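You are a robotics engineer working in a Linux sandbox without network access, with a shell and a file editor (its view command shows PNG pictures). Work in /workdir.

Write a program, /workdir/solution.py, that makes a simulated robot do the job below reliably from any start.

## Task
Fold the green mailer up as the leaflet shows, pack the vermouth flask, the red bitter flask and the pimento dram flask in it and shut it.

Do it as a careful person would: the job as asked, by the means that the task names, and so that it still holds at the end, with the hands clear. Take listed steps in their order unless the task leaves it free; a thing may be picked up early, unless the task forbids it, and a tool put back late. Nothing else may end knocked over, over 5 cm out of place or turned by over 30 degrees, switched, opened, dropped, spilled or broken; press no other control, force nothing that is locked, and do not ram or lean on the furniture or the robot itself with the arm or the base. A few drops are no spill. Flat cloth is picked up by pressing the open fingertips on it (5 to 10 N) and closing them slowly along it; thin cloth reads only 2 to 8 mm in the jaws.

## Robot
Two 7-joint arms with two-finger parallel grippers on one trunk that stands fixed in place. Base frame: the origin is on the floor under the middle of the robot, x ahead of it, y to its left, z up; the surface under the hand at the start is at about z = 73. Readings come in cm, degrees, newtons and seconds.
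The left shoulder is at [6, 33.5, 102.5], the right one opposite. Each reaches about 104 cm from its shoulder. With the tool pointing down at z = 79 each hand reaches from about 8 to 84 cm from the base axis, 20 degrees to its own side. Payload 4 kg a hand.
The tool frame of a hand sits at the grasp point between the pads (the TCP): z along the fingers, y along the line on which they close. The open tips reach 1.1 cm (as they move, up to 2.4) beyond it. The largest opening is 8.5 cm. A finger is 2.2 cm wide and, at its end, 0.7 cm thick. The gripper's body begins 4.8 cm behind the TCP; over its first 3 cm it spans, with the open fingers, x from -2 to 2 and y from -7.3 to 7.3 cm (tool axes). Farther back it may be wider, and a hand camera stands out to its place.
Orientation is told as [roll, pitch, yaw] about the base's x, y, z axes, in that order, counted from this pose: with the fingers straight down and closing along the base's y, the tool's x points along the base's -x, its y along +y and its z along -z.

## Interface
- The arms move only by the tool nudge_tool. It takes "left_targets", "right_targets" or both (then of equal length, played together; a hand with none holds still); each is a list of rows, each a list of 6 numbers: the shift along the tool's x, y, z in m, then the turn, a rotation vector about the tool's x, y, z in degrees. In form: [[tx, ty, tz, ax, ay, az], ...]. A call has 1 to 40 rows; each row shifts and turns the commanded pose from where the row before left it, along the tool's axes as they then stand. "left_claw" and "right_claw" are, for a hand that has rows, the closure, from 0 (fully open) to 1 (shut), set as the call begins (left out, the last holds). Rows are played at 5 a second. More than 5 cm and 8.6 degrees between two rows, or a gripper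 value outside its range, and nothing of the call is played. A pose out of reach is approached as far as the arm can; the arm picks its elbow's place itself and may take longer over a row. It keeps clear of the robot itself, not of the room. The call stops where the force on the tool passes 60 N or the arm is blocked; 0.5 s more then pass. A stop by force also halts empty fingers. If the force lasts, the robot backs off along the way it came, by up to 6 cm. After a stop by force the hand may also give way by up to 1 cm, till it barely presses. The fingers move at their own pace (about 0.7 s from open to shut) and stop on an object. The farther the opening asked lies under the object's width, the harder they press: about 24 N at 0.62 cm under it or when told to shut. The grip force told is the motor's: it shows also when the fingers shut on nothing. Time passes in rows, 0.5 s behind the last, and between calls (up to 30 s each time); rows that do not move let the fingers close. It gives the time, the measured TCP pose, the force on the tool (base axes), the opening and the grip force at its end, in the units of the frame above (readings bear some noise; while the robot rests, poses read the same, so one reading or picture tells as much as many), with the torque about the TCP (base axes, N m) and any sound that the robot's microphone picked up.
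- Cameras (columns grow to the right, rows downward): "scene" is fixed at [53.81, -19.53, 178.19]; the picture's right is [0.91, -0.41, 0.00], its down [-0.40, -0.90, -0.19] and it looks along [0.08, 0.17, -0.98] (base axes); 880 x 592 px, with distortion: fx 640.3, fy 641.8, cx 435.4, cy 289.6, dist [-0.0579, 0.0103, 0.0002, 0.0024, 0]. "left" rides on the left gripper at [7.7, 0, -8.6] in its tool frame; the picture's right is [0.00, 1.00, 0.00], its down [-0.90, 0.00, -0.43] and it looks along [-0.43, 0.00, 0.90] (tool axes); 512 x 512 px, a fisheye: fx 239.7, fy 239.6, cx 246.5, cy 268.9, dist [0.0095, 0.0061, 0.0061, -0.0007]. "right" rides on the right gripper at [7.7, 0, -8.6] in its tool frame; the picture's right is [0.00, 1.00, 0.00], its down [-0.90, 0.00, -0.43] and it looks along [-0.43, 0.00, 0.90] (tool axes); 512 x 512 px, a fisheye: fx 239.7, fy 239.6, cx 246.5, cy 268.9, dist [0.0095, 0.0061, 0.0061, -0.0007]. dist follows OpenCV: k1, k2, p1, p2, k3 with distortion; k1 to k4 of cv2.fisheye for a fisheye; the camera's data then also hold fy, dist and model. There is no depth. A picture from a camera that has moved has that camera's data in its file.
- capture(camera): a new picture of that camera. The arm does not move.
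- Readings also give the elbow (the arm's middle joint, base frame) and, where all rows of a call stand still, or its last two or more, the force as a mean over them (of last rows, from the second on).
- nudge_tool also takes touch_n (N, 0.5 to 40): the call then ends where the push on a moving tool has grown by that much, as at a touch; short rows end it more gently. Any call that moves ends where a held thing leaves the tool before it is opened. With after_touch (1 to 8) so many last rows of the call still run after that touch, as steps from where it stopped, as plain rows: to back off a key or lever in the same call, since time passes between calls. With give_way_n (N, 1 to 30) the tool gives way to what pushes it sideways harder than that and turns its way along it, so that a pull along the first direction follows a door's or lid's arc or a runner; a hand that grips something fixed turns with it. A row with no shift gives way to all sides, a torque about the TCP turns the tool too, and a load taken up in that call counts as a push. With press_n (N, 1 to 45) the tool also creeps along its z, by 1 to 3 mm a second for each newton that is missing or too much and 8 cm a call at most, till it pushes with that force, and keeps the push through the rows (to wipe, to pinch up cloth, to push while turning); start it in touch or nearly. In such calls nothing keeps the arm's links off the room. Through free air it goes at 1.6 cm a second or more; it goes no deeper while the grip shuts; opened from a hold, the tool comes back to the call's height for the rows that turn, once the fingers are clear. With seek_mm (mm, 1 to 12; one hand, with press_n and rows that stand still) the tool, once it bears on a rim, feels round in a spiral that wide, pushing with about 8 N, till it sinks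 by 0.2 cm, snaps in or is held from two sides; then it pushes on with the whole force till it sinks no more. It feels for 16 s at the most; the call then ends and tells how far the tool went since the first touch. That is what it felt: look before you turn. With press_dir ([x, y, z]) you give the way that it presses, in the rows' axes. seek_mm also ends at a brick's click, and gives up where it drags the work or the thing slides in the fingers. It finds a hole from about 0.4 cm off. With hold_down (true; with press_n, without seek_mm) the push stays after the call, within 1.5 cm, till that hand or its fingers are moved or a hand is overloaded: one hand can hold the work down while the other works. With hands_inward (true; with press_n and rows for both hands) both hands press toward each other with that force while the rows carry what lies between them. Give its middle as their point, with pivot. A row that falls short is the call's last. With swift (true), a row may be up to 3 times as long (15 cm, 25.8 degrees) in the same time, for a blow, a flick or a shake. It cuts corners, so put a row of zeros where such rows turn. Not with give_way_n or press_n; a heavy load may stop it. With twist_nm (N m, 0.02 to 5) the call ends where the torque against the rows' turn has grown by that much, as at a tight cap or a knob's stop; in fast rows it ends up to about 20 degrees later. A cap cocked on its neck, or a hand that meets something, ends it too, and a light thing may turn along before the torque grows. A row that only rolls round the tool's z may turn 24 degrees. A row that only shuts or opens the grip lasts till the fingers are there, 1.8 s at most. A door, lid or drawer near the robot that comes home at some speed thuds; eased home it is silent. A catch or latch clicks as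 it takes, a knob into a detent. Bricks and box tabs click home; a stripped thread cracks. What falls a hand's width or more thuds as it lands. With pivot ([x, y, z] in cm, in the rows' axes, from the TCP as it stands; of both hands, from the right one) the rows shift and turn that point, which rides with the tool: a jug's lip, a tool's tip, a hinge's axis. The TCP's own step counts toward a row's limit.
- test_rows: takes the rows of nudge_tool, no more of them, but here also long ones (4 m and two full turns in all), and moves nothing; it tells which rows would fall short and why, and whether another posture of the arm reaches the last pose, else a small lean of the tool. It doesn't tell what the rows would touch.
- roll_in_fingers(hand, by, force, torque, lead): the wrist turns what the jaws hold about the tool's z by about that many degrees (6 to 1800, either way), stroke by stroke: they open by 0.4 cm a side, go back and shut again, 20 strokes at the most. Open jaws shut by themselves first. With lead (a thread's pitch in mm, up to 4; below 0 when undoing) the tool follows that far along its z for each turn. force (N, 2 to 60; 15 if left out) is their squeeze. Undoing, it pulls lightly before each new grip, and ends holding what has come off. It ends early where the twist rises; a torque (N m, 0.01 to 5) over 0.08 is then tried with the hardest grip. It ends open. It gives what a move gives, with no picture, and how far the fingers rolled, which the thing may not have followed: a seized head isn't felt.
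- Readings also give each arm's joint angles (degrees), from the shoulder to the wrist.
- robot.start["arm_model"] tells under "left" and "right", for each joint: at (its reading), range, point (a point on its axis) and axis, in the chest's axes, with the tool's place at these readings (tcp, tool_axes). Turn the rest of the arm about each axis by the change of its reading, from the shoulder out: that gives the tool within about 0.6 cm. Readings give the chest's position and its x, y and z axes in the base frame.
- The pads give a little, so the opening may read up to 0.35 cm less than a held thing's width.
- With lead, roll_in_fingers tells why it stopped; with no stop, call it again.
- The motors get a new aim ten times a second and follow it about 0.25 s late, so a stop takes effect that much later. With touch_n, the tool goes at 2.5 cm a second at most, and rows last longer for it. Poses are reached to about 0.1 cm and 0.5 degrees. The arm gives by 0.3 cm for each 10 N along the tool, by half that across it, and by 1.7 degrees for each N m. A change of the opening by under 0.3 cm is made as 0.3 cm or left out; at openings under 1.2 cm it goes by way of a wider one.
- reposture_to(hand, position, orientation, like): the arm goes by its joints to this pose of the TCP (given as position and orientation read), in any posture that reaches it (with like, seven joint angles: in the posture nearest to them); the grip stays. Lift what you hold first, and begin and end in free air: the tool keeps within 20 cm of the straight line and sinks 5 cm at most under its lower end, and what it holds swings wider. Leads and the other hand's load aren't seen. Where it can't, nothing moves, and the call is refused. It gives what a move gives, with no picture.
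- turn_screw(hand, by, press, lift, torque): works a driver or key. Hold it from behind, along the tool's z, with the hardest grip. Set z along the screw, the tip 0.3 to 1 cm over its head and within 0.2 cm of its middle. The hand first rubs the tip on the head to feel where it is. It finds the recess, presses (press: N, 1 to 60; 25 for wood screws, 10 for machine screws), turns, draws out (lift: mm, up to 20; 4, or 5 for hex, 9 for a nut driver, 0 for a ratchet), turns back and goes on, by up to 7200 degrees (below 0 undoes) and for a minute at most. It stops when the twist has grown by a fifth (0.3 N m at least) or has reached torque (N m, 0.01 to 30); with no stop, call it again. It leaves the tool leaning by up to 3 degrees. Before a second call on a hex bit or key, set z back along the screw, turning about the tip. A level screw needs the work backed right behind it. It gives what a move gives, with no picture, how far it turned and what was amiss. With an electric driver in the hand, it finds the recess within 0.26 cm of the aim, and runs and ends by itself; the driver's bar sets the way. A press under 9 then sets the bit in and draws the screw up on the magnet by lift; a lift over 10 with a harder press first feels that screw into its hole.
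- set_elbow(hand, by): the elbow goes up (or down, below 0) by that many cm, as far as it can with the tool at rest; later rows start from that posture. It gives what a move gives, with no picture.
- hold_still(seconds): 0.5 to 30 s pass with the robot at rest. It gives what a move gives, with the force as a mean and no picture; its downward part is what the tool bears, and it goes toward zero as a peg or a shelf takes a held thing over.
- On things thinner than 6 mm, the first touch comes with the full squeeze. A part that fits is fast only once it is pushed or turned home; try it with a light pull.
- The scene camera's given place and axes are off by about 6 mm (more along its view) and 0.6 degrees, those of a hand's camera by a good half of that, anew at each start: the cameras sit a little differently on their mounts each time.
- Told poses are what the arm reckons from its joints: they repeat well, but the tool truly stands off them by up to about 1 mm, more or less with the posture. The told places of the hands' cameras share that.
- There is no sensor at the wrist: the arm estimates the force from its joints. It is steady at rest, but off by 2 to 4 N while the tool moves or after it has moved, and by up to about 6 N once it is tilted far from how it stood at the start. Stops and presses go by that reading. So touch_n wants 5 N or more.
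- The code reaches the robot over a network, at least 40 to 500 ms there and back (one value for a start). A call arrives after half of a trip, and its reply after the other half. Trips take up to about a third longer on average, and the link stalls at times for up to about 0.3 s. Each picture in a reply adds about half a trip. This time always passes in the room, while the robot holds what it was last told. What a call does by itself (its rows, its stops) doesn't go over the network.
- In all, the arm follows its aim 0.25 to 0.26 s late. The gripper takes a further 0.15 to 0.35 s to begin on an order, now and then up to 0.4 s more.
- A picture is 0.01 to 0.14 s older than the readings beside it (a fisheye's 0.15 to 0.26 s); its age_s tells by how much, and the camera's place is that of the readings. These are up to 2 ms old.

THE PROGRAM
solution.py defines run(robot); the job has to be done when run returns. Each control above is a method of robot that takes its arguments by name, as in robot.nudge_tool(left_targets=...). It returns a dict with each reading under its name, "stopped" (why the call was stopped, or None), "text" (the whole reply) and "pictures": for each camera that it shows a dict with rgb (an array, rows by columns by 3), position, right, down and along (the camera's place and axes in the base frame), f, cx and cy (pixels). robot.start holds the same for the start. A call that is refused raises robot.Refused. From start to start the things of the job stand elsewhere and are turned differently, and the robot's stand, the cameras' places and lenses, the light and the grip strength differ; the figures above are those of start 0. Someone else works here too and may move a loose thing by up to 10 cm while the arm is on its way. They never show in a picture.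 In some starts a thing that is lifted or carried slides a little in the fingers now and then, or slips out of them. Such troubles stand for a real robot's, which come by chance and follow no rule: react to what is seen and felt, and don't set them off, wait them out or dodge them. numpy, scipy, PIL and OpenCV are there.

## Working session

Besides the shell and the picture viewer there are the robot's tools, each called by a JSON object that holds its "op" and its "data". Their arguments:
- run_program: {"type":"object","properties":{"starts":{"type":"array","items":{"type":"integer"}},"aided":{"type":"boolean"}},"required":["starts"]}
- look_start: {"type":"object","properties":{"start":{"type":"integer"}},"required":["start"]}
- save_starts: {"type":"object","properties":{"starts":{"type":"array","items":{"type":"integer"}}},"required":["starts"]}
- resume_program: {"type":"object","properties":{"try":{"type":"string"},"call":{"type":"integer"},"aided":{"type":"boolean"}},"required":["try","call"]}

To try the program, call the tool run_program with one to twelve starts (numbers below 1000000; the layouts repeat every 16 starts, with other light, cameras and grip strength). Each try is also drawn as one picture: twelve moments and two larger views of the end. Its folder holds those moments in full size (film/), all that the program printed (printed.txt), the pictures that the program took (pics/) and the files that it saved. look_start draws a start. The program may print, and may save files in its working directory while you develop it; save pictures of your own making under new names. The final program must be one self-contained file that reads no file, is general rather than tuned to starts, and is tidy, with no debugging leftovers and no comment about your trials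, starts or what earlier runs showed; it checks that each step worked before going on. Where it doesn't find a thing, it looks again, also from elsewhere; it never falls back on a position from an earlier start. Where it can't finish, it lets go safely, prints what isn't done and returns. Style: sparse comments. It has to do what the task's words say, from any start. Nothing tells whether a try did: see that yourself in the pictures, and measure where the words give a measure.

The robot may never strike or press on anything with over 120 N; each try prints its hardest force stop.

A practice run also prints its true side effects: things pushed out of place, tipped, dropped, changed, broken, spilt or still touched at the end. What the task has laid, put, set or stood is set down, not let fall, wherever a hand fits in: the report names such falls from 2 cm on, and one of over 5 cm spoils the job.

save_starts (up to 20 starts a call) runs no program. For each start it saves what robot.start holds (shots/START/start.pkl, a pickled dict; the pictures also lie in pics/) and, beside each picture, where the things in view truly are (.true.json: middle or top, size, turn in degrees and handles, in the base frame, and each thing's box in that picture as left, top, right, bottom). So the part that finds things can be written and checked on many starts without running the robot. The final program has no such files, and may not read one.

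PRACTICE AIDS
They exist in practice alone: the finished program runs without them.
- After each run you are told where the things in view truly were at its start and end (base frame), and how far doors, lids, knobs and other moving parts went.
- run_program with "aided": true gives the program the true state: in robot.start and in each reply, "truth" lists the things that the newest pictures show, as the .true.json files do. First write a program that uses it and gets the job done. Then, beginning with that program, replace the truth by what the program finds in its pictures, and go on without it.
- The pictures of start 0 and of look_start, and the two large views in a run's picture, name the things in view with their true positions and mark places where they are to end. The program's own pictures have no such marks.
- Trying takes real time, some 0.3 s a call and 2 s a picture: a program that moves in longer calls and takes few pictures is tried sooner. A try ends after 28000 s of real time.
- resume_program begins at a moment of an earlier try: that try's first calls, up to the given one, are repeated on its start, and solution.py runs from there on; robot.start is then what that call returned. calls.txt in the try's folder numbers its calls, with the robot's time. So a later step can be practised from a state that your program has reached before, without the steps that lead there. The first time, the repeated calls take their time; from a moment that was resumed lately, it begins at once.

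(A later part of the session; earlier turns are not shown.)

{"op": "run_program", "data": {"starts": [15], "aided": true}}

```text
start 15: the program ran to its end; ended at 26 s after 18 calls; force stops 0; side effects: none; picture: runs/002_start15/film.png
truly, at the start (base frame, cm): green mailer middle [35.5, 15.2, 73.1], turned -101.0 degrees; vermouth flask middle [49.9, -30.6, 74.1], turned 149.0 degrees; green mailer inside top [35.9, 15.1, 73.3], turned -101.0 degrees; red bitter flask middle [35.5, -25.7, 74.1], turned 79.0 degrees; pimento dram flask middle [39.6, -14.8, 74.1], turned -65.0 degrees; green mailer back wall middle [44.0, 13.5, 73.1], turned to -0.0 degrees (shut 90.0, open 0.0); green mailer lid middle [52.3, 11.8, 73.1], turned to -0.0 degrees (shut 90.0, open 0.0); green mailer right back ear middle [41.5, 1.7, 73.1], turned to 0.0 degrees (shut 90.0, open 0.0); green mailer right lid wing middle [50.4, 1.3, 73.1], turned to 0.0 degrees (shut 90.0, open 0.0); green mailer left back ear middle [46.2, 25.4, 73.1], turned to 0.0 degrees (shut 90.0, open 0.0); green mailer right outer wall middle [33.1, 2.8, 73.1], turned to -0.0 degrees (shut 90.0, open 0.0); green mailer left lid wing middle [54.6, 22.3, 73.1], turned to 0.0 degrees (shut 90.0, open 0.0); green mailer tuck flap middle [60.3, 10.2, 73.1], turned to -0.0 degrees (shut 90.0, open 0.0); green mailer right wall top middle [32.5, -0.2, 73.1], turned to 0.0 degrees (shut 90.0, open 0.0); green mailer left outer wall middle [38.0, 27.5, 73.1], turned to -0.0 degrees (shut 90.0, open 0.0); green mailer front wall middle [27.1, 16.9, 73.1], turned to 0.0 degrees (shut 90.0, open 0.0)
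truly, at the end (base frame, cm): green mailer middle [35.5, 15.2, 73.1], turned -101.0 degrees; vermouth flask middle [49.9, -30.6, 74.1], turned 149.0 degrees; green mailer inside top [35.9, 15.1, 73.3], turned -101.0 degrees; red bitter flask middle [35.5, -25.7, 74.1], turned 79.0 degrees; pimento dram flask middle [39.6, -14.8, 74.1], turned -65.0 degrees; green mailer lid middle [52.3, 11.8, 73.1], turned to -0.0 degrees (shut 90.0, open 0.0); green mailer right lid wing middle [50.4, 1.3, 73.1], turned to 0.0 degrees (shut 90.0, open 0.0); green mailer tuck flap middle [60.3, 10.2, 73.1], turned to -0.0 degrees (shut 90.0, open 0.0); green mailer back wall middle [44.0, 13.5, 73.1], turned to -0.0 degrees (shut 90.0, open 0.0); green mailer right back ear middle [41.5, 1.7, 73.1], turned to 0.0 degrees (shut 90.0, open 0.0); green mailer left lid wing middle [54.6, 22.3, 73.1], turned to 0.0 degrees (shut 90.0, open 0.0); green mailer left back ear middle [46.2, 25.4, 73.1], turned to 0.0 degrees (shut 90.0, open 0.0); green mailer right outer wall middle [33.1, 2.8, 73.1], turned to -0.0 degrees (shut 90.0, open 0.0); green mailer right wall top middle [32.5, -0.2, 73.1], turned to 0.0 degrees (shut 90.0, open 0.0); green mailer right inner wall middle [31.9, -3.2, 73.1], turned to 0.0 degrees (shut 90.0, open 0.0); leaflet middle [82.1, 12.5, 86.3], turned -88.0 degrees
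truly, parts that move: green mailer back wall turns from 90 (shut) to 0 (open) degrees: -0 at the start, -0 to -0 on the way, -0 at the end; green mailer lid turns from 90 (shut) to 0 (open) degrees: -0 at the start, -0 to -0 on the way, -0 at the end; green mailer right back ear turns from 90 (shut) to 0 (open) degrees: 0 at the start, 0 to 0 on the way, 0 at the end; green mailer right lid wing turns from 90 (shut) to 0 (open) degrees: 0 at the start, 0 to 0 on the way, 0 at the end; green mailer left back ear turns from 90 (shut) to 0 (open) degrees: 0 at the start, 0 to 0 on the way, 0 at the end; green mailer right outer wall turns from 90 (shut) to 0 (open) degrees: -0 at the start, -0 to -0 on the way, -0 at the end; green mailer left lid wing turns from 90 (shut) to 0 (open) degrees: 0 at the start, 0 to 0 on the way, 0 at the end; green mailer tuck flap turns from 90 (shut) to 0 (open) degrees: -0 at the start, -0 to -0 on the way, -0 at the end
'top': [35.9, 15.1, 73.3], 'size': [15.2, 9.1], 'yaw': -101.0}, {'name': 'red bitter flask', 'centre': [35.5, -25.7, 74.1], 'size': [4.0, 8.6, 2.2], 'yaw': 79.0, 'tilt': 0, 'foot_top_z': [73.0, 75.2]}, {'name': 'pimento dram flask', 'centre': [39.6, -14.8, 74.1], 'size': [4.0, 8.6, 2.2], 'yaw': -65.0, 'tilt': 0, 'foot_top_z': [73.0, 75.2]}, {'name': 'green mailer lid', 'centre': [52.3, 11.8, 73.1], 'moves': 'turns', 'axis': [-0.2, -0.98, 0.0], 'pivot': [46.7, 13.0, 73.1], 'now': -0.0, 'shut_open': [90.0, 0.0]}, {'name': 'green mailer right lid wing', 'centre': [50.4, 1.3, 73.1], 'handles': [[51.3, -0.7, 73.1]], 'moves': 'turns', 'axis': [-0.98, 0.2, 0.0], 'pivot': [50.5, 3.3, 73.1], 'now': 0.0, 'shut_open': [90.0, 0.0]}, {'name': 'green mailer tuck flap', 'centre': [60.3, 10.2, 73.1], 'handles': [[61.9, 9.9, 73.1]], 'moves':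 'turns', 'axis': [-0.2, -0.98, 0.0], 'pivot': [57.9, 10.7, 73.1], 'now': -0.0, 'shut_open': [90.0, 0.0]}, {'name': 'green mailer back wall', 'centre': [44.0, 13.5, 73.1], 'moves': 'turns', 'axis': [-0.2, -0.98, 0.0], 'pivot': [41.3, 14.0, 73.1], 'now': -0.0, 'shut_open': [90.0, 0.0]}, {'name': 'green mailer right back ear', 'centre': [41.5, 1.7, 73.1], 'handles': [[40.7, -0.3, 73.1]], 'moves': 'turns', 'axis': [-0.98, 0.2, 0.0], 'pivot': [42.2, 4.2, 73.1], 'now': 0.0, 'shut_open': [90.0, 0.0]}, {'name': 'green mailer left lid wing', 'centre': [54.6, 22.3, 73.1], 'handles': [[56.2, 23.8, 73.1]], 'moves': 'turns', 'axis': [0.98, -0.2, 0.0], 'pivot': [53.9, 20.4, 73.1], 'now': 0.0, 'shut_open': [90.0, 0.0]}, {'name': 'green mailer left back ear', 'centre': [46.2, 25.4, 73.1], 'handles': [[46.3, 27.5, 73.1]], 'moves': 'turns', 'axis': [0.98, -0.2, 0.0], 'pivot': [45.9, 22.8, 73.1], 'now': 0.0, 'shut_open': [90.0, 0.0]}, {'name': 'green mailer right outer wall', 'centre': [33.1, 2.8, 73.1], 'moves': 'turns', 'axis': [-0.98, 0.2, 0.0], 'pivot': [33.6, 5.5, 73.1], 'now': -0.0, 'shut_open': [90.0, 0.0]}, {'name': 'green mailer right wall top', 'centre': [32.5, -0.2, 73.1], 'moves': 'turns', 'axis': [-0.98, 0.2, 0.0], 'pivot': [32.5, 0.1, 73.1], 'now': 0.0, 'shut_open': [90.0, 0.0]}, {'name': 'green mailer right inner wall', 'centre': [31.9, -3.2, 73.1], 'handles': [[31.5, -5.1, 73.1]], 'moves': 'turns', 'axis': [-0.98, 0.2, 0.0], 'pivot': [32.4, -0.5, 73.1], 'now': 0.0, 'shut_open': [90.0, 0.0]}, {'name': 'leaflet', 'centre': [82.1, 12.5, 86.3], 'size': [42.0, 19.3, 26.5], 'yaw': -88.0, 'tilt': 0, 'foot_top_z': [73.0, 99.5]}], 'pictures': {}}
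```

```bash
cd /workdir; ls runs/002_start15 runs/002_start15/*/; cat runs/002_start15/calls.txt | cut -c1-200; grep -v '^\[{' runs/002_start15/printed.txt | cut -c1-700 | tail -22; python3 -c "
import cv2,glob,numpy as np
fs=sorted(glob.glob('runs/002_start15/pics/*left.png'))[1:]
print(fs)
ims=[cv2.imread(f) for f in fs]
cv2.imwrite('pics/a.png',np.vstack([np.hstack(ims[0:3]),np.hstack(ims[3:6])]))
"
```

```text
runs/002_start15:
calls.txt
film
film.png
pics
printed.txt
solution.py

runs/002_start15/film/:
00_0s.png
01_6s.png
02_6s.png
03_6s.png
04_6s.png
05_13s.png
06_13s.png
07_18s.png
08_18s.png
09_26s.png
10_26s.png
11_26s.png

runs/002_start15/pics/:
000_left.json
000_left.png
000_right.json
000_right.png
000_scene.json
000_scene.png
004_scene.json
004_scene.png
006_left.json
006_left.png
009_left.json
009_left.png
011_left.json
011_left.png
014_left.json
014_left.png
016_left.json
016_left.png
018_left.json
018_left.png
021_left.json
021_left.png
1 2.2 s nudge_tool
2 5.9 s nudge_tool
3 6.2 s capture
4 10.0 s nudge_tool
5 10.2 s capture
6 12.9 s nudge_tool
7 13.1 s capture
8 15.9 s nudge_tool
9 16.1 s capture
10 18.4 s nudge_tool
11 18.6 s capture
12 20.9 s nudge_tool
13 21.1 s capture
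14 22.8 s nudge_tool
15 23.0 s capture
16 25.5 s nudge_tool
17 25.7 s capture
18 26.1 s test_rows
chest axes: [[1.0, 0.0, 0.0], [0.0, 1.0, 0.0], [0.0, 0.0, 1.0]] []
left [52.  8. 98.] time: 25.5
left_position: [51.96, 7.92, 97.94]
left_orientation: [-0.3, -34.8, 0.2]
left_ft_force: [-0.7, -2.2, -0.7]
left_moment: [0.14, -0.27, 0.29]
left_gripper_width: 8.51
left_grasp_force: 0.0
left_joint angles: [3.6, 26.8, -52.2, 108.6, 68.0, 50.4, 86.7]
left_elbow: [24.5, 32.6, 140.3]
right_position: [45.09, -45.03, 105.01]
right_orientation: [0.1, 0.0, 0.0]
right_ft_force: [-0.2, -1.7, 0.6]
right_moment: [-0.03, -0.15, 0.06]
right_gripper_width: 8.51
right_grasp_force: 0.1
right_joint angles: [-63.9, 33.0, -78.0, 87.6, 32.3, 85.5, 165.3]
right_elbow: [14.91, -53.6, 138.11]
left joints allow a turn about the tool's z of: [90.0, -360.0]
chest position: [-0.01, 0.0, 102.47]
chest axes: [[1.0, 0.0, 0.0], [0.0, 1.0, 0.0], [0.0, 0.0, 1.0]] []
{'stopped': None, 'text': 'every row is in reach', 'every row is in reach': '', 'truth': [{'name': 'green mailer', 'centre': [35.5, 15.2, 73.1], 'size': [19.6, 11.8, 0.3], 'yaw': -101.0, 'tilt': 0, 'foot_top_z': [73.0, 73.3]}, {'name': 'vermouth flask', 'centre': [49.9, -30.6, 74.1], 'size': [4.0, 8.6, 2.2], 'yaw': 149.0, 'tilt': 0, 'foot_top_z': [73.0, 75.2]}, {'name': 'green mailer inside', 'top': [35.9, 15.1, 73.3], 'size': [15.2, 9.1], 'yaw': -101.0}, {'name': 'red bitter flask', 'centre': [35.5, -25.7, 74.1], 'size': [4.0, 8.6, 2.2], 'yaw': 79.0, 'tilt': 0, 'foot_top_z': [73.0, 75.2]}, {'name': 'pimento dram flask', 'centre': [39.6, -14.8, 74.1], 'size': [4.0, 8.6, 2.2], 'yaw': -65.0, '
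['runs/002_start15/pics/006_left.png', 'runs/002_start15/pics/009_left.png', 'runs/002_start15/pics/011_left.png', 'runs/002_start15/pics/014_left.png', 'runs/002_start15/pics/016_left.png', 'runs/002_start15/pics/018_left.png', 'runs/002_start15/pics/021_left.png']
```

View /workdir/pics/a.png

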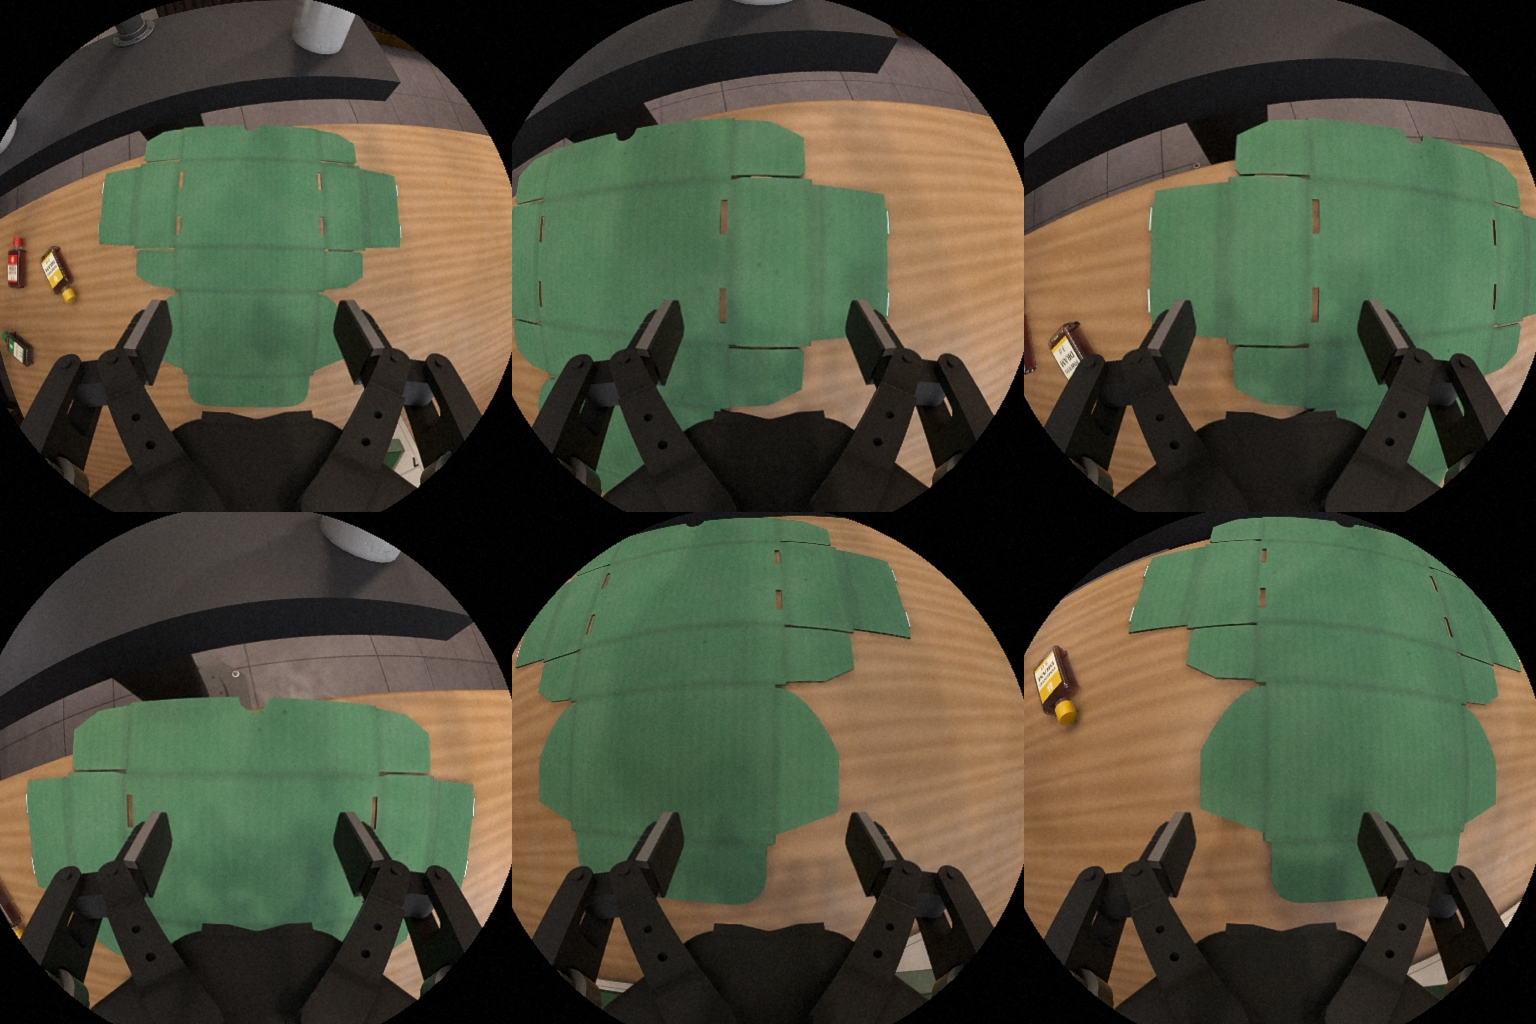

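View /workdir/runs/002_start15/film.png

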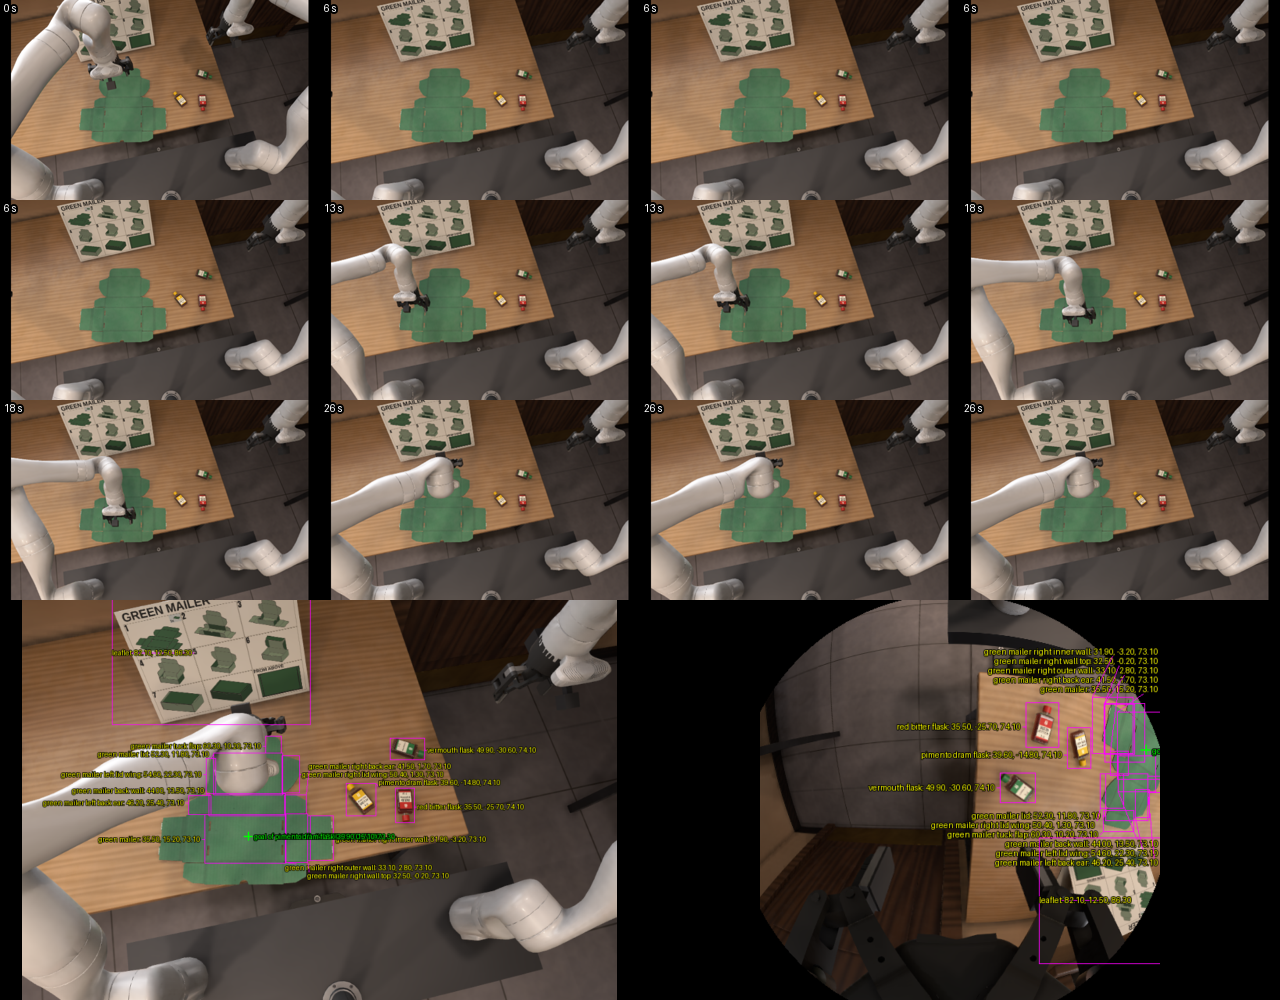

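```bash
cd /workdir; cat > dev/cam.py <<'EOF'
import json, cv2, numpy as np
def load(path):
    c=json.load(open(path.replace('.png','.json')))
    c['rgb']=cv2.imread(path)[:,:,::-1].copy()
    return c
def project(c,P):
    P=np.asarray(P,float)
    d=P-np.array(c['position'])
    x=d@np.array(c['right']);y=d@np.array(c['down']);z=d@np.array(c['along'])
    k=c['dist']
    if c['model']=='fisheye':
        r=np.hypot(x,y)+1e-9;t=np.arctan2(r,z)
        td=t*(1+k[0]*t**2+k[1]*t**4+k[2]*t**6+k[3]*t**8)
        u,v=x/r*td,y/r*td
    else:
        a,b=x/z,y/z;r2=a*a+b*b;s=1+k[0]*r2+k[1]*r2**2+k[4]*r2**3
        u=a*s+2*k[2]*a*b+k[3]*(r2+2*a*a);v=b*s+k[2]*(r2+2*b*b)+2*k[3]*a*b
    return np.stack([c['f']*u+c['cx'],c['fy']*v+c['cy']],-1)
EOF
python3 - <<'EOF'
import sys;sys.path.insert(0,'dev')
from cam import *
import glob,re
# all truths in box frame
T={}
for l in open('runs/002_start15/printed.txt'):
    if l.startswith('[{'):
        for t in json.loads(l): T[t['name']]=t
c=np.array(T['green mailer']['centre']);
d=np.array(T['green mailer tuck flap']['centre'])-np.array(T['green mailer front wall']['centre'])
a=np.arctan2(d[1],d[0])-np.pi/2;print(np.degrees(a))
X=np.array([np.cos(a),np.sin(a),0]);Y=np.array([-np.sin(a),np.cos(a),0]);Z=np.array([0,0,1.]);B=np.array([X,Y,Z])
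for n,t in T.items():
    if 'pivot' in t: print(n[13:],(B@(t['centre']-c)).round(2),'piv',(B@(t['pivot']-c)).round(2),'ax',(B@t['axis']).round(1), [(B@(h-c)).round(1) for h in t.get('handles',[])])
S=28
gx,gy=np.meshgrid(np.arange(-24,24,1/S),np.arange(30,-13,-1/S))
P=c+gx[...,None]*X+gy[...,None]*Y+0.2*Z
fs=sorted(glob.glob('runs/002_start15/pics/*left.png'))[1:7]
acc=0;W=0
for f in fs[1:]:
    cm=load(f);uv=project(cm,P).astype(np.float32)
    im=cv2.remap(cm['rgb'],uv[...,0],uv[...,1],cv2.INTER_CUBIC).astype(float)
    ok=(cm['rgb'].max(2)>60)|(np.arange(512)[:,None]<280)
    ok=cv2.erode(ok.astype(np.uint8),np.ones((7,7)))
    ok=cv2.remap(ok,uv[...,0],uv[...,1],cv2.INTER_NEAREST)
    w=(ok+1e-6)*(17/np.linalg.norm(P-cm['position'],axis=2))**30
    acc=acc+im*w[...,None];W=W+w
im=np.clip(acc/W[...,None]*1.3,0,255).astype(np.uint8)
for x in range(-24,25,2):
    u=int((x+24)*S);cv2.putText(im,str(x),(u-8,12),0,0.4,(0,0,0))
    for y in range(-12,31,2):
        v=int((30-y)*S);cv2.circle(im,(u,v),1,(255,0,0),-1)
        if x==-24: cv2.putText(im,str(y),(0,v+4),0,0.4,(0,0,0))
cv2.imwrite('pics/a.png',im[:,:,::-1])
EOF
```

```text
-101.40946181139446
back wall [-0.02  8.67  0.  ] piv [0.03 5.92 0.  ] ax [ 1. -0.  0.] []
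lid [1.000e-02 1.714e+01 0.000e+00] piv [-0.06 11.41  0.  ] ax [ 1. -0.  0.] []
right back ear [12.05  8.55  0.  ] piv [9.46 8.74 0.  ] ax [-0. -1.  0.] [array([14.2,  8.2,  0. ])]
right lid wing [10.68 17.36  0.  ] piv [ 8.7  17.06  0.  ] ax [-0. -1.  0.] [array([12.5, 18.6,  0. ])]
left back ear [-12.12   8.47   0.  ] piv [-9.51  8.69  0.  ] ax [0. 1. 0.] [array([-14.2,   8.2,   0. ])]
right outer wall [12.63  0.1   0.  ] piv [9.88 0.06 0.  ] ax [-0. -1.  0.] []
left lid wing [-10.74  17.32   0.  ] piv [-8.74 17.01  0.  ] ax [0. 1. 0.] [array([-12.5,  18.6,   0. ])]
tuck flap [-0.  25.3  0. ] piv [-2.000e-02  2.285e+01  0.000e+00] ax [ 1. -0.  0.] [array([-0. , 26.9,  0. ])]
right wall top [15.69  0.11  0.  ] piv [15.4   0.05  0.  ] ax [-0. -1.  0.] []
left outer wall [-12.55   0.02   0.  ] piv [-9.79 -0.04  0.  ] ax [0. 1. 0.] []
front wall [-0.   -8.57  0.  ] piv [ 0.07 -5.9   0.  ] ax [-1.  0.  0.] []
left inner wall [-1.867e+01  1.000e-02  0.000e+00] piv [-16.    -0.07   0.  ] ax [0. 1. 0.] [array([-20.6,  -0.1,   0. ])]
left wall top [-1.571e+01 -1.000e-02  0.000e+00] piv [-15.3   -0.03   0.  ] ax [0. 1. 0.] []
left front ear [-12.05  -8.55   0.  ] piv [-9.46 -8.74  0.  ] ax [0. 1. 0.] [array([-14.2,  -8.2,   0. ])]
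right inner wall [18.75  0.11  0.  ] piv [16.    0.07  0.  ] ax [-0. -1.  0.] [array([20.7,  0.1,  0. ])]
```

View /workdir/pics/a.png

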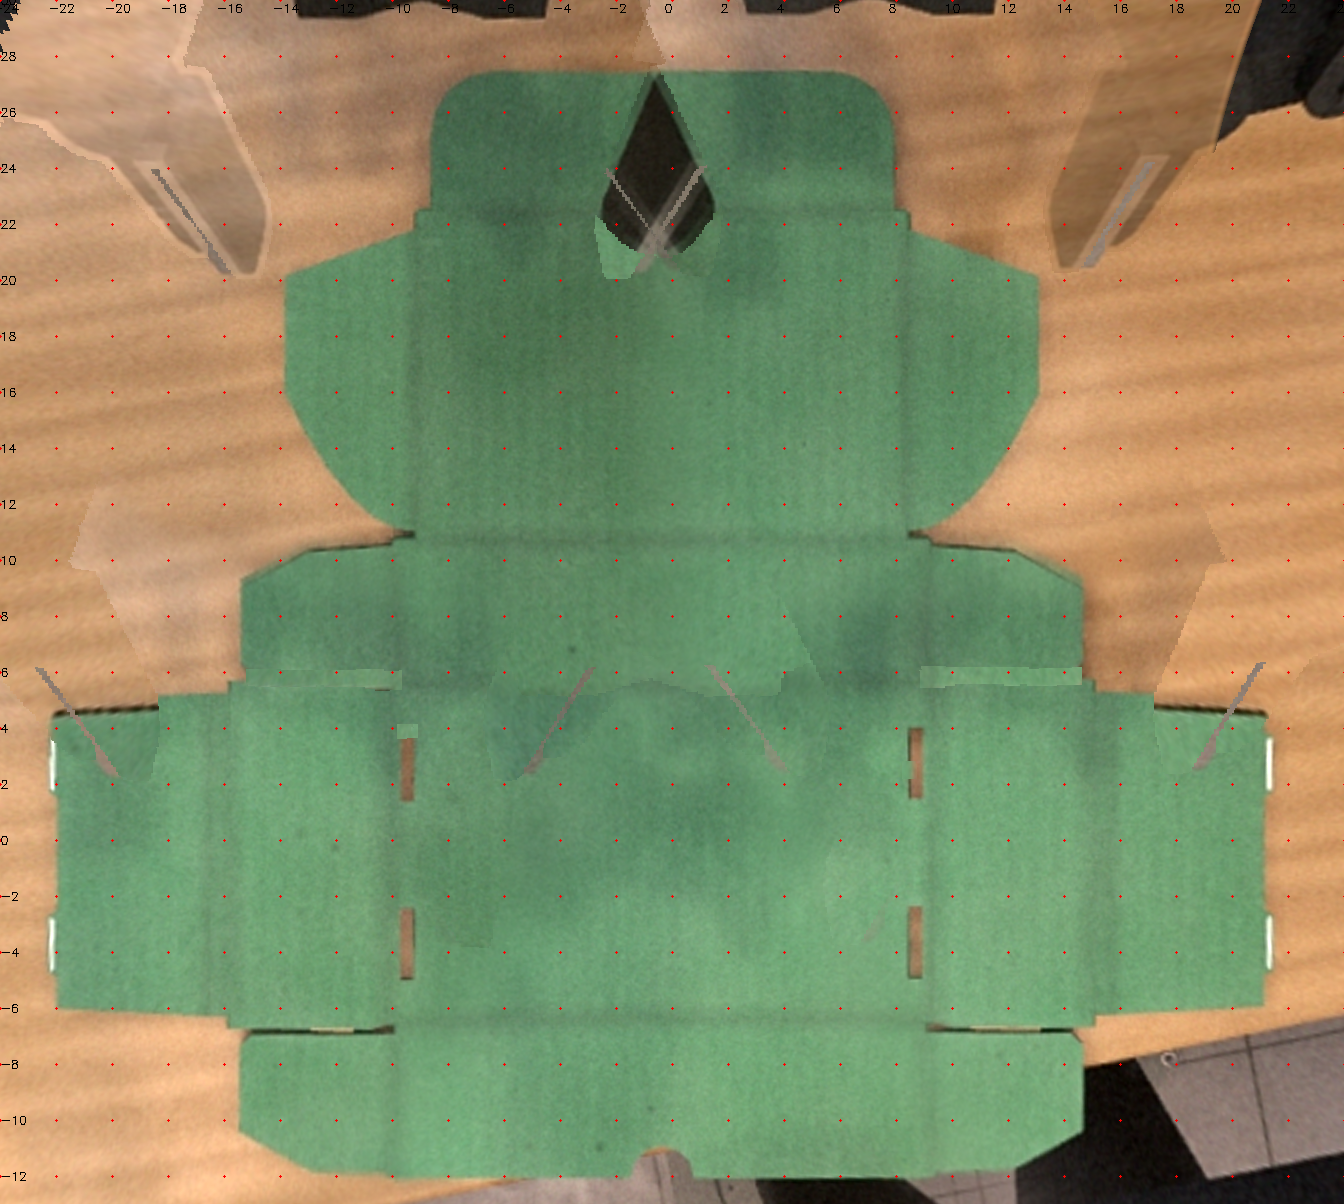

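```bash
cd /workdir; cat > dev/lib0.py <<'EOF'
import json, math, pickle
import numpy as np, cv2
from scipy.spatial.transform import Rotation as Rot
np.set_printoptions(precision=2, suppress=True, linewidth=200)
DOWN = np.diag([-1.0, 1.0, -1.0])
def unit(v):
    v=np.asarray(v,float); return v/np.linalg.norm(v)
def rot(axis,deg): return Rot.from_rotvec(unit(axis)*np.radians(deg)).as_matrix()
def axes(z,x):
    z=unit(z);x=np.asarray(x,float);x=unit(x-z*(x@z));return np.column_stack([x,np.cross(z,x),z])
def read_pose(reply, hand):
    r = Rot.from_euler("xyz", reply[hand + "_orientation"], degrees=True).as_matrix()
    return np.array(reply[hand + "_position"], float), r @ DOWN
SH={'front wall':'F','back wall':'B','lid':'L','tuck flap':'T','left front ear':'lfe','right front ear':'rfe','left back ear':'lbe','right back ear':'rbe','left outer wall':'lo','right outer wall':'ro','left wall top':'lt','right wall top':'rt','left inner wall':'li','right inner wall':'ri','left lid wing':'lw','right lid wing':'rw'}
class Rig:
    def __init__(s,robot):
        s.r=robot; s.last=robot.start; s.cur={h:read_pose(s.last,h) for h in ('left','right')}
        s.log=open('log.txt','w'); s.T={}; s.n=0; s.upd(robot.start)
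        s.c=np.zeros(3); s.B=np.eye(3)
    def upd(s,r):
        s.seen={t['name']:t for t in r.get('truth',[])}; s.T.update(s.seen)
    def frame(s):
        m=s.T['green mailer']; a=m['yaw']
        for n,sg in (('front wall',1),('back wall',1)):
            t=s.seen.get('green mailer '+n)
        ps=[(np.array(s.seen['green mailer '+n]['pivot'])-m['centre'],o) for n,o in (('left outer wall',180),('right outer wall',0),('front wall',-90),('back wall',90)) if 'green mailer '+n in s.seen]
        s.B=rot([0,0,1],a); s.c=np.array([*m['centre'][:2],73.0])
    def P(s,*a): print(*a,file=s.log,flush=True)
    def state(s):
        m=s.seen.get('green mailer')
        o='' if m is None else 'box %s %.0f t%s '%(s.B.T@(m['centre']-s.c),m['yaw'],m['tilt'])
        return o+' '.join('%s=%.0f'%(v,s.seen['green mailer '+k]['now']) for k,v in SH.items() if 'green mailer '+k in s.seen and abs(s.seen['green mailer '+k]['now'])>0.5)
    def rep(s,r,hands,tag=''):
        s.last=r; s.upd(r); s.n+=1
        o='%d %s t=%.0f'%(s.n,tag,r['time'])
        for h in hands:
            p,R=read_pose(r,h); o+=' %s p%s f%s w%.2f'%(h[0],s.B.T@(p-s.c),np.round(s.B.T@r[h+'_ft_force'],1),r[h+'_gripper_width'])
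        ex=[l for l in r['text'].split('\n') if not l.startswith(('left_','right_','time','chest','left joints','right joints'))]
        s.P(o,'|',s.state(),r['stopped'] or '',*ex)
    def sync(s,h): s.cur[h]=read_pose(s.last,h)
    def local(s,h):
        p,R=s.cur[h]; return s.B.T@(p-s.c), s.B.T@R
    def move(s,left=None,right=None,v=4.0,w=8.0,tag='',**k):
        """each: list of (p,R) in box frame"""
        paths={h:[(s.c+s.B@np.asarray(p,float),s.B@R) for p,R in x] for h,x in (('left',left),('right',right)) if x is not None}
        rows={h:[] for h in paths}
        for i in range(len(next(iter(paths.values())))):
            n=1
            for h in paths:
                p0,R0=s.cur[h];p1,R1=paths[h][i]
                n=max(n,math.ceil(np.linalg.norm(p1-p0)/v-1e-6),math.ceil(np.degrees(Rot.from_matrix(R0.T@R1).magnitude())/w-1e-6))
            for h in paths:
                p0,R=s.cur[h];p1,R1=paths[h][i];rv=Rot.from_matrix(R.T@R1).as_rotvec()
                for j in range(n):
                    rows[h].append([float(x) for x in [*(R.T@(p1-p0)/n/100),*np.degrees(rv/n)]]);R=R@Rot.from_rotvec(rv/n).as_matrix()
                s.cur[h]=(p1,R1)
        N=len(next(iter(rows.values())))
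        for i in range(0,N,40):
            r=s.r.nudge_tool(**{h+'_targets':rows[h][i:i+40] for h in rows},**k)
            s.rep(r,rows,tag)
            if r['stopped'] or 'press_n' in k:
                for h in rows: s.sync(h)
            if r['stopped']: break
        return r
    def cap(s,cam,tag=''):
        r=s.r.capture(camera=cam); s.upd(r); s.n+=1; s.P(s.n,'cap',cam,tag,s.state()); return r['pictures'][cam]
    def wait(s,t):
        r=s.r.hold_still(seconds=t); s.rep(r,['left','right'],'wait')
def tipz(width):
    return float(np.interp(width,[0,2,4,6,7.5,8.5],[2.4,2.35,2.15,1.8,1.4,1.1]))
def tip(p,R,width=0):
    return (np.asarray(p,float)-R[:,2]*tipz(width),R)
EOF
cat > dev/e1.py <<'EOF'
def run(robot):
    g=Rig(robot); g.frame()
    RL=rot([0,1,0],-15)@axes([0,0,-1],[0,-1,0])
    RL=axes([0.25,0,-1],[0,-1,0])
    RR=axes([0,0,-1],[0,-1,0])
    g.move(left=[tip([-2,0,15],RL)],right=[tip([24,0,15],RR)],left_claw=1,right_claw=1)
    g.move(left=[tip([-2,0,1.2],RL)],right=[tip([23.5,0,1.0],RR)])
    g.move(right=[tip([23.5,0,-0.6],RR)],touch_n=5,v=0.1,tag='table')
    g.wait(1)
    p,R=g.local('right')
    g.move(left=[tip([-2,0,-0.6],RL)],touch_n=5,v=0.1,tag='base')
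    g.move(left=[g.local('left')]*5,press_n=20,hold_down=True)
    g.cap('scene');g.cap('right')
    for dz in (0.05,0.1,0.15,0.2):
        g.move(right=[(p+[0,0,dz],RR)]*3)
    p[2]+=0.15
    for x in np.arange(22.5,21.7,-0.1):
        g.move(right=[([x,0,p[2]],RR)]*3)
    g.cap('right')
    for dz in (0.2,0.4,0.7,1.0,1.5,2,3):
        g.move(right=[([x-dz*dz/24-0.1*dz,0,p[2]+dz],RR)]*3,v=0.2)
        if dz in(1.0,3): g.cap('right');g.cap('scene')
EOF
cat dev/lib0.py dev/e1.py > solution.py
```

```text
(no output)
```

{"op": "run_program", "data": {"starts": [15], "aided": true}}

```text
start 15: the program ran to its end; ended at 46 s after 33 calls; force stops 0; side effects: kit box is still touched; picture: runs/003_start15/film.png
truly, at the start (base frame, cm): green mailer middle [35.5, 15.2, 73.1], turned -101.0 degrees; vermouth flask middle [49.9, -30.6, 74.1], turned 149.0 degrees; green mailer inside top [35.9, 15.1, 73.3], turned -101.0 degrees; red bitter flask middle [35.5, -25.7, 74.1], turned 79.0 degrees; pimento dram flask middle [39.6, -14.8, 74.1], turned -65.0 degrees; green mailer back wall middle [44.0, 13.5, 73.1], turned to -0.0 degrees (shut 90.0, open 0.0); green mailer lid middle [52.3, 11.8, 73.1], turned to -0.0 degrees (shut 90.0, open 0.0); green mailer right back ear middle [41.5, 1.7, 73.1], turned to 0.0 degrees (shut 90.0, open 0.0); green mailer right lid wing middle [50.4, 1.3, 73.1], turned to 0.0 degrees (shut 90.0, open 0.0); green mailer left back ear middle [46.2, 25.4, 73.1], turned to 0.0 degrees (shut 90.0, open 0.0); green mailer right outer wall middle [33.1, 2.8, 73.1], turned to -0.0 degrees (shut 90.0, open 0.0); green mailer left lid wing middle [54.6, 22.3, 73.1], turned to 0.0 degrees (shut 90.0, open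 0.0); green mailer tuck flap middle [60.3, 10.2, 73.1], turned to -0.0 degrees (shut 90.0, open 0.0); green mailer right wall top middle [32.5, -0.2, 73.1], turned to 0.0 degrees (shut 90.0, open 0.0); green mailer left outer wall middle [38.0, 27.5, 73.1], turned to -0.0 degrees (shut 90.0, open 0.0); green mailer front wall middle [27.1, 16.9, 73.1], turned to 0.0 degrees (shut 90.0, open 0.0)
truly, at the end (base frame, cm): green mailer middle [35.5, 15.2, 73.1], turned -101.0 degrees; vermouth flask middle [49.9, -30.6, 74.1], turned 149.0 degrees; green mailer inside top [35.9, 15.1, 73.3], turned -101.0 degrees; red bitter flask middle [35.5, -25.7, 74.1], turned 79.0 degrees; pimento dram flask middle [39.6, -14.8, 74.1], turned -65.0 degrees; green mailer right inner wall middle [31.9, -3.2, 73.2], turned to 0.0 degrees (shut 90.0, open 0.0); green mailer right wall top middle [32.5, -0.2, 73.2], turned to -0.0 degrees (shut 90.0, open 0.0); green mailer front wall middle [27.1, 16.8, 73.1], turned to 0.0 degrees (shut 90.0, open 0.0); green mailer back wall middle [44.0, 13.5, 73.1], turned to 0.0 degrees (shut 90.0, open 0.0); green mailer right outer wall middle [33.1, 2.8, 73.2], turned to 0.0 degrees (shut 90.0, open 0.0); green mailer left outer wall middle [38.0, 27.5, 73.1], turned to 0.0 degrees (shut 90.0, open 0.0); green mailer left back ear middle [46.2, 25.4, 73.1], turned to 0.0 degrees (shut 90.0, open 0.0); green mailer left front ear middle [29.5, 28.7, 73.1], turned to 0.0 degrees (shut 90.0, open 0.0); green mailer left wall top middle [38.6, 30.5, 73.1], turned to -0.0 degrees (shut 90.0, open 0.0); green mailer right back ear middle [41.5, 1.6, 73.1], turned to 0.0 degrees (shut 90.0, open 0.0); green mailer right front ear middle [24.8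, 5.0, 73.2], turned to 0.0 degrees (shut 90.0, open 0.0)
truly, parts that move: green mailer back wall turns from 90 (shut) to 0 (open) degrees: -0 at the start, -0 to -0 on the way, 0 at the end; green mailer lid turns from 90 (shut) to 0 (open) degrees: -0 at the start, -0 to -0 on the way, -0 at the end; green mailer right back ear turns from 90 (shut) to 0 (open) degrees: 0 at the start, 0 to 0 on the way, 0 at the end; green mailer right lid wing turns from 90 (shut) to 0 (open) degrees: 0 at the start, 0 to 0 on the way, 0 at the end; green mailer left back ear turns from 90 (shut) to 0 (open) degrees: 0 at the start, 0 to 0 on the way, 0 at the end; green mailer right outer wall turns from 90 (shut) to 0 (open) degrees: -0 at the start, -0 to -0 on the way, 0 at the end; green mailer left lid wing turns from 90 (shut) to 0 (open) degrees: 0 at the start, 0 to 0 on the way, 0 at the end; green mailer tuck flap turns from 90 (shut) to 0 (open) degrees: -0 at the start, -0 to -0 on the way, -0 at the end
```

```bash
cd /workdir; d=$(ls -d runs/* | tail -1); ls $d $d/pics | tr '\n' ' '; cat $d/log.txt
```

```text
runs/003_start15: calls.txt film film.png log.txt pics printed.txt solution.py  runs/003_start15/pics: 000_left.json 000_left.png 000_right.json 000_right.png 000_scene.json 000_scene.png 009_scene.json 009_scene.png 010_right.json 010_right.png 027_right.json 027_right.png 033_right.json 033_right.png 034_scene.json 034_scene.png 039_right.json 039_right.png 040_scene.json 040_scene.png 1  t=2 l p[-2.58 -0.09 17.34] f[-0.6 -0.3 -0.5] w0.00 r p[24.   -0.02 17.39] f[ 0.2  1.2 -0.2] w0.00 | box [0.  0.  0.1] -101 t0  
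2  t=4 l p[-2.57 -0.05  3.48] f[-0.2 -0.2  0.3] w0.00 r p[23.49  0.    3.36] f[ 0.3  0.4 -1. ] w0.00 | box [0.  0.  0.1] -101 t0  
3 table t=7 r p[23.46  0.02  2.35] f[0.9 0.4 1.2] w0.00 | box [0.  0.  0.1] -101 t0  stopped in row 12 (right hand): the force on the tool changed by as much as was asked; the commanded pose now lies on the row's line, as far along as the tool got stopped in row 12 (right hand): the force on the tool changed by as much as was asked; the commanded pose now lies on the row's line, as far along as the tool got
4 wait t=9 l p[-2.58 -0.05  3.49] f[ 0.5 -0.3  0.4] w0.00 r p[23.45  0.02  2.35] f[0.9 0.2 0.7] w0.00 | box [0.  0.  0.1] -101 t0  
5 base t=12 l p[-2.55 -0.03  2.67] f[-0.8 -0.9  1.6] w0.00 | box [0.  0.  0.1] -101 t0  stopped in row 12 (left hand): the force on the tool changed by as much as was asked; the commanded pose now lies on the row's line, as far along as the tool got stopped in row 12 (left hand): the force on the tool changed by as much as was asked; the commanded pose now lies on the row's line, as far along as the tool got
6  t=14 l p[-2.57 -0.05  2.57] f[-4.3 -3.1 19.8] w0.00 | box [0.  0.  0.1] -101 t0  
7 cap scene  box [0.  0.  0.1] -101 t0 
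8 cap right  box [0.  0.  0.1] -101 t0 
9  t=16 r p[23.46  0.01  2.36] f[0.9 0.3 0.6] w0.00 | box [0.  0.  0.1] -101 t0  
10  t=17 r p[23.46 -0.    2.48] f[ 0.6 -1.2  0.5] w0.00 | box [0.  0.  0.1] -101 t0  
11  t=18 r p[23.46 -0.01  2.48] f[ 0.6 -1.   0.6] w0.00 | box [0.  0.  0.1] -101 t0  
12  t=20 r p[23.47 -0.01  2.56] f[ 0.8 -1.5 -2.2] w0.00 | box [0.  0.  0.1] -101 t0  
13  t=21 r p[22.51 -0.02  2.53] f[ 1.3  1.  -1.9] w0.00 | box [0.  0.  0.1] -101 t0  
14  t=23 r p[22.41 -0.    2.45] f[ 1.3 -0.7 -1.1] w0.00 | box [0.  0.  0.1] -101 t0  
15  t=24 r p[22.3  -0.02  2.48] f[ 1.8 -0.7 -0.9] w0.00 | box [0.  0.  0.1] -101 t0  
16  t=25 r p[22.19 -0.03  2.51] f[ 1.3 -0.8 -1.1] w0.00 | box [0.  0.  0.1] -101 t0  
17  t=27 r p[22.11 -0.07  2.52] f[ 2.1  0.2 -2.4] w0.00 | box [0.  0.  0.1] -101 t0  
18  t=28 r p[22.01  0.03  2.52] f[ 2.   1.6 -1.2] w0.00 | box [0.  0.  0.1] -101 t0  
19  t=29 r p[21.93  0.03  2.53] f[ 2.3  0.2 -0.2] w0.00 | box [0.  0.  0.1] -101 t0  
20  t=31 r p[21.82 -0.02  2.6 ] f[ 2.5 -0.5  1.2] w0.00 | box [0.  0.  0.1] -101 t0  
21  t=32 r p[21.77 -0.03  2.61] f[ 2.9 -0.4  1.7] w0.00 | box [0.  0.  0.1] -101 t0  
22 cap right  box [0.  0.  0.1] -101 t0 
23  t=34 r p[21.66  0.01  2.66] f[ 1.5  0.5 -1.9] w0.00 | box [0.  0.  0.1] -101 t0  
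24  t=36 r p[21.64 -0.01  2.92] f[ 1.3 -0.7 -0.9] w0.00 | box [0.  0.  0.1] -101 t0  
25  t=37 r p[21.66  0.03  3.19] f[-0.  -0.8 -1. ] w0.00 | box [0.  0.  0.1] -101 t0  
26  t=38 r p[21.59 -0.01  3.53] f[ 0.5 -0.   0.6] w0.00 | box [0.  0.  0.1] -101 t0  
27 cap right  box [0.  0.  0.1] -101 t0 
28 cap scene  box [0.  0.  0.1] -101 t0 
29  t=41 r p[21.46  0.03  4.04] f[-0.   0.1 -0.4] w0.00 | box [0.  0.  0.1] -101 t0  
30  t=43 r p[21.4   0.06  4.56] f[ 0.3  0.6 -1.2] w0.00 | box [0.  0.  0.1] -101 t0  
31  t=45 r p[21.08  0.03  5.53] f[ 1.2 -0.1  0.2] w0.00 | box [0.  0.  0.1] -101 t0  
32 cap right  box [0.  0.  0.1] -101 t0 
33 cap scene  box [0.  0.  0.1] -101 t0 
```

```bash
cd /workdir; cat > dev/mont.py <<'EOF'
import sys,glob,cv2,numpy as np,os
# usage: mont.py run(or -1) cols scale [crop x0,y0,x1,y1] names...
a=sys.argv[1:]
runs=sorted(glob.glob('/workdir/runs/*'))
d=runs[int(a[0])] if a[0].startswith('-') else glob.glob('/workdir/runs/'+a[0]+'*')[0]
cols=int(a[1]);sc=float(a[2]);a=a[3:]
crop=None
if ',' in a[0]: crop=[int(x) for x in a[0].split(',')];a=a[1:]
fs=[]
for n in a: fs+=sorted(glob.glob(d+'/pics/'+n+'.png')) or sorted(glob.glob(d+'/'+n))
ims=[]
for f in fs:
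    im=cv2.imread(f)
    if crop: im=im[crop[1]:crop[3],crop[0]:crop[2]]
    im=cv2.resize(im,None,fx=sc,fy=sc,interpolation=cv2.INTER_CUBIC if sc>1 else cv2.INTER_AREA)
    im=(255*(im/255.)**0.75).astype(np.uint8)
    cv2.putText(im,os.path.basename(f)[:-4],(3,14),0,0.5,(0,255,255),1);ims.append(im)
H=max(i.shape[0] for i in ims);W=max(i.shape[1] for i in ims)
rows=-(-len(ims)//cols);out=np.zeros((rows*H,cols*W,3),np.uint8)
for k,im in enumerate(ims): out[k//cols*H:k//cols*H+im.shape[0],k%cols*W:k%cols*W+im.shape[1]]=im
cv2.imwrite('/workdir/pics/a.jpg',out,[1,90]);print(d,out.shape)
EOF
python3 dev/mont.py -1 3 1.3 100,180,400,480 010_right 027_right 033_right; ls -l --time-style=full-iso runs/003_start15/ runs/003_start15/pics | cut -c30- | grep -v json
```

```text
/workdir/runs/003_start15 (390, 1170, 3)


659 1970-01-01 00:00:00.000000000 +0000 calls.txt
096 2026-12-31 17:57:45.896834545 +0000 film
550 1970-01-01 00:00:00.000000000 +0000 film.png
303 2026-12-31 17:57:12.604833141 +0000 log.txt
096 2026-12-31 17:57:12.591250558 +0000 pics
  0 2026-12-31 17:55:44.384829420 +0000 printed.txt
218 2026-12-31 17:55:44.116984466 +0000 solution.py



90 1970-01-01 00:00:00.000000000 +0000 000_left.png
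39 1970-01-01 00:00:00.000000000 +0000 000_right.png
50 1970-01-01 00:00:00.000000000 +0000 000_scene.png
44 1970-01-01 00:00:00.000000000 +0000 009_scene.png
26 1970-01-01 00:00:00.000000000 +0000 010_right.png
28 1970-01-01 00:00:00.000000000 +0000 027_right.png
79 1970-01-01 00:00:00.000000000 +0000 033_right.png
64 1970-01-01 00:00:00.000000000 +0000 034_scene.png
66 1970-01-01 00:00:00.000000000 +0000 039_right.png
97 1970-01-01 00:00:00.000000000 +0000 040_scene.png
```

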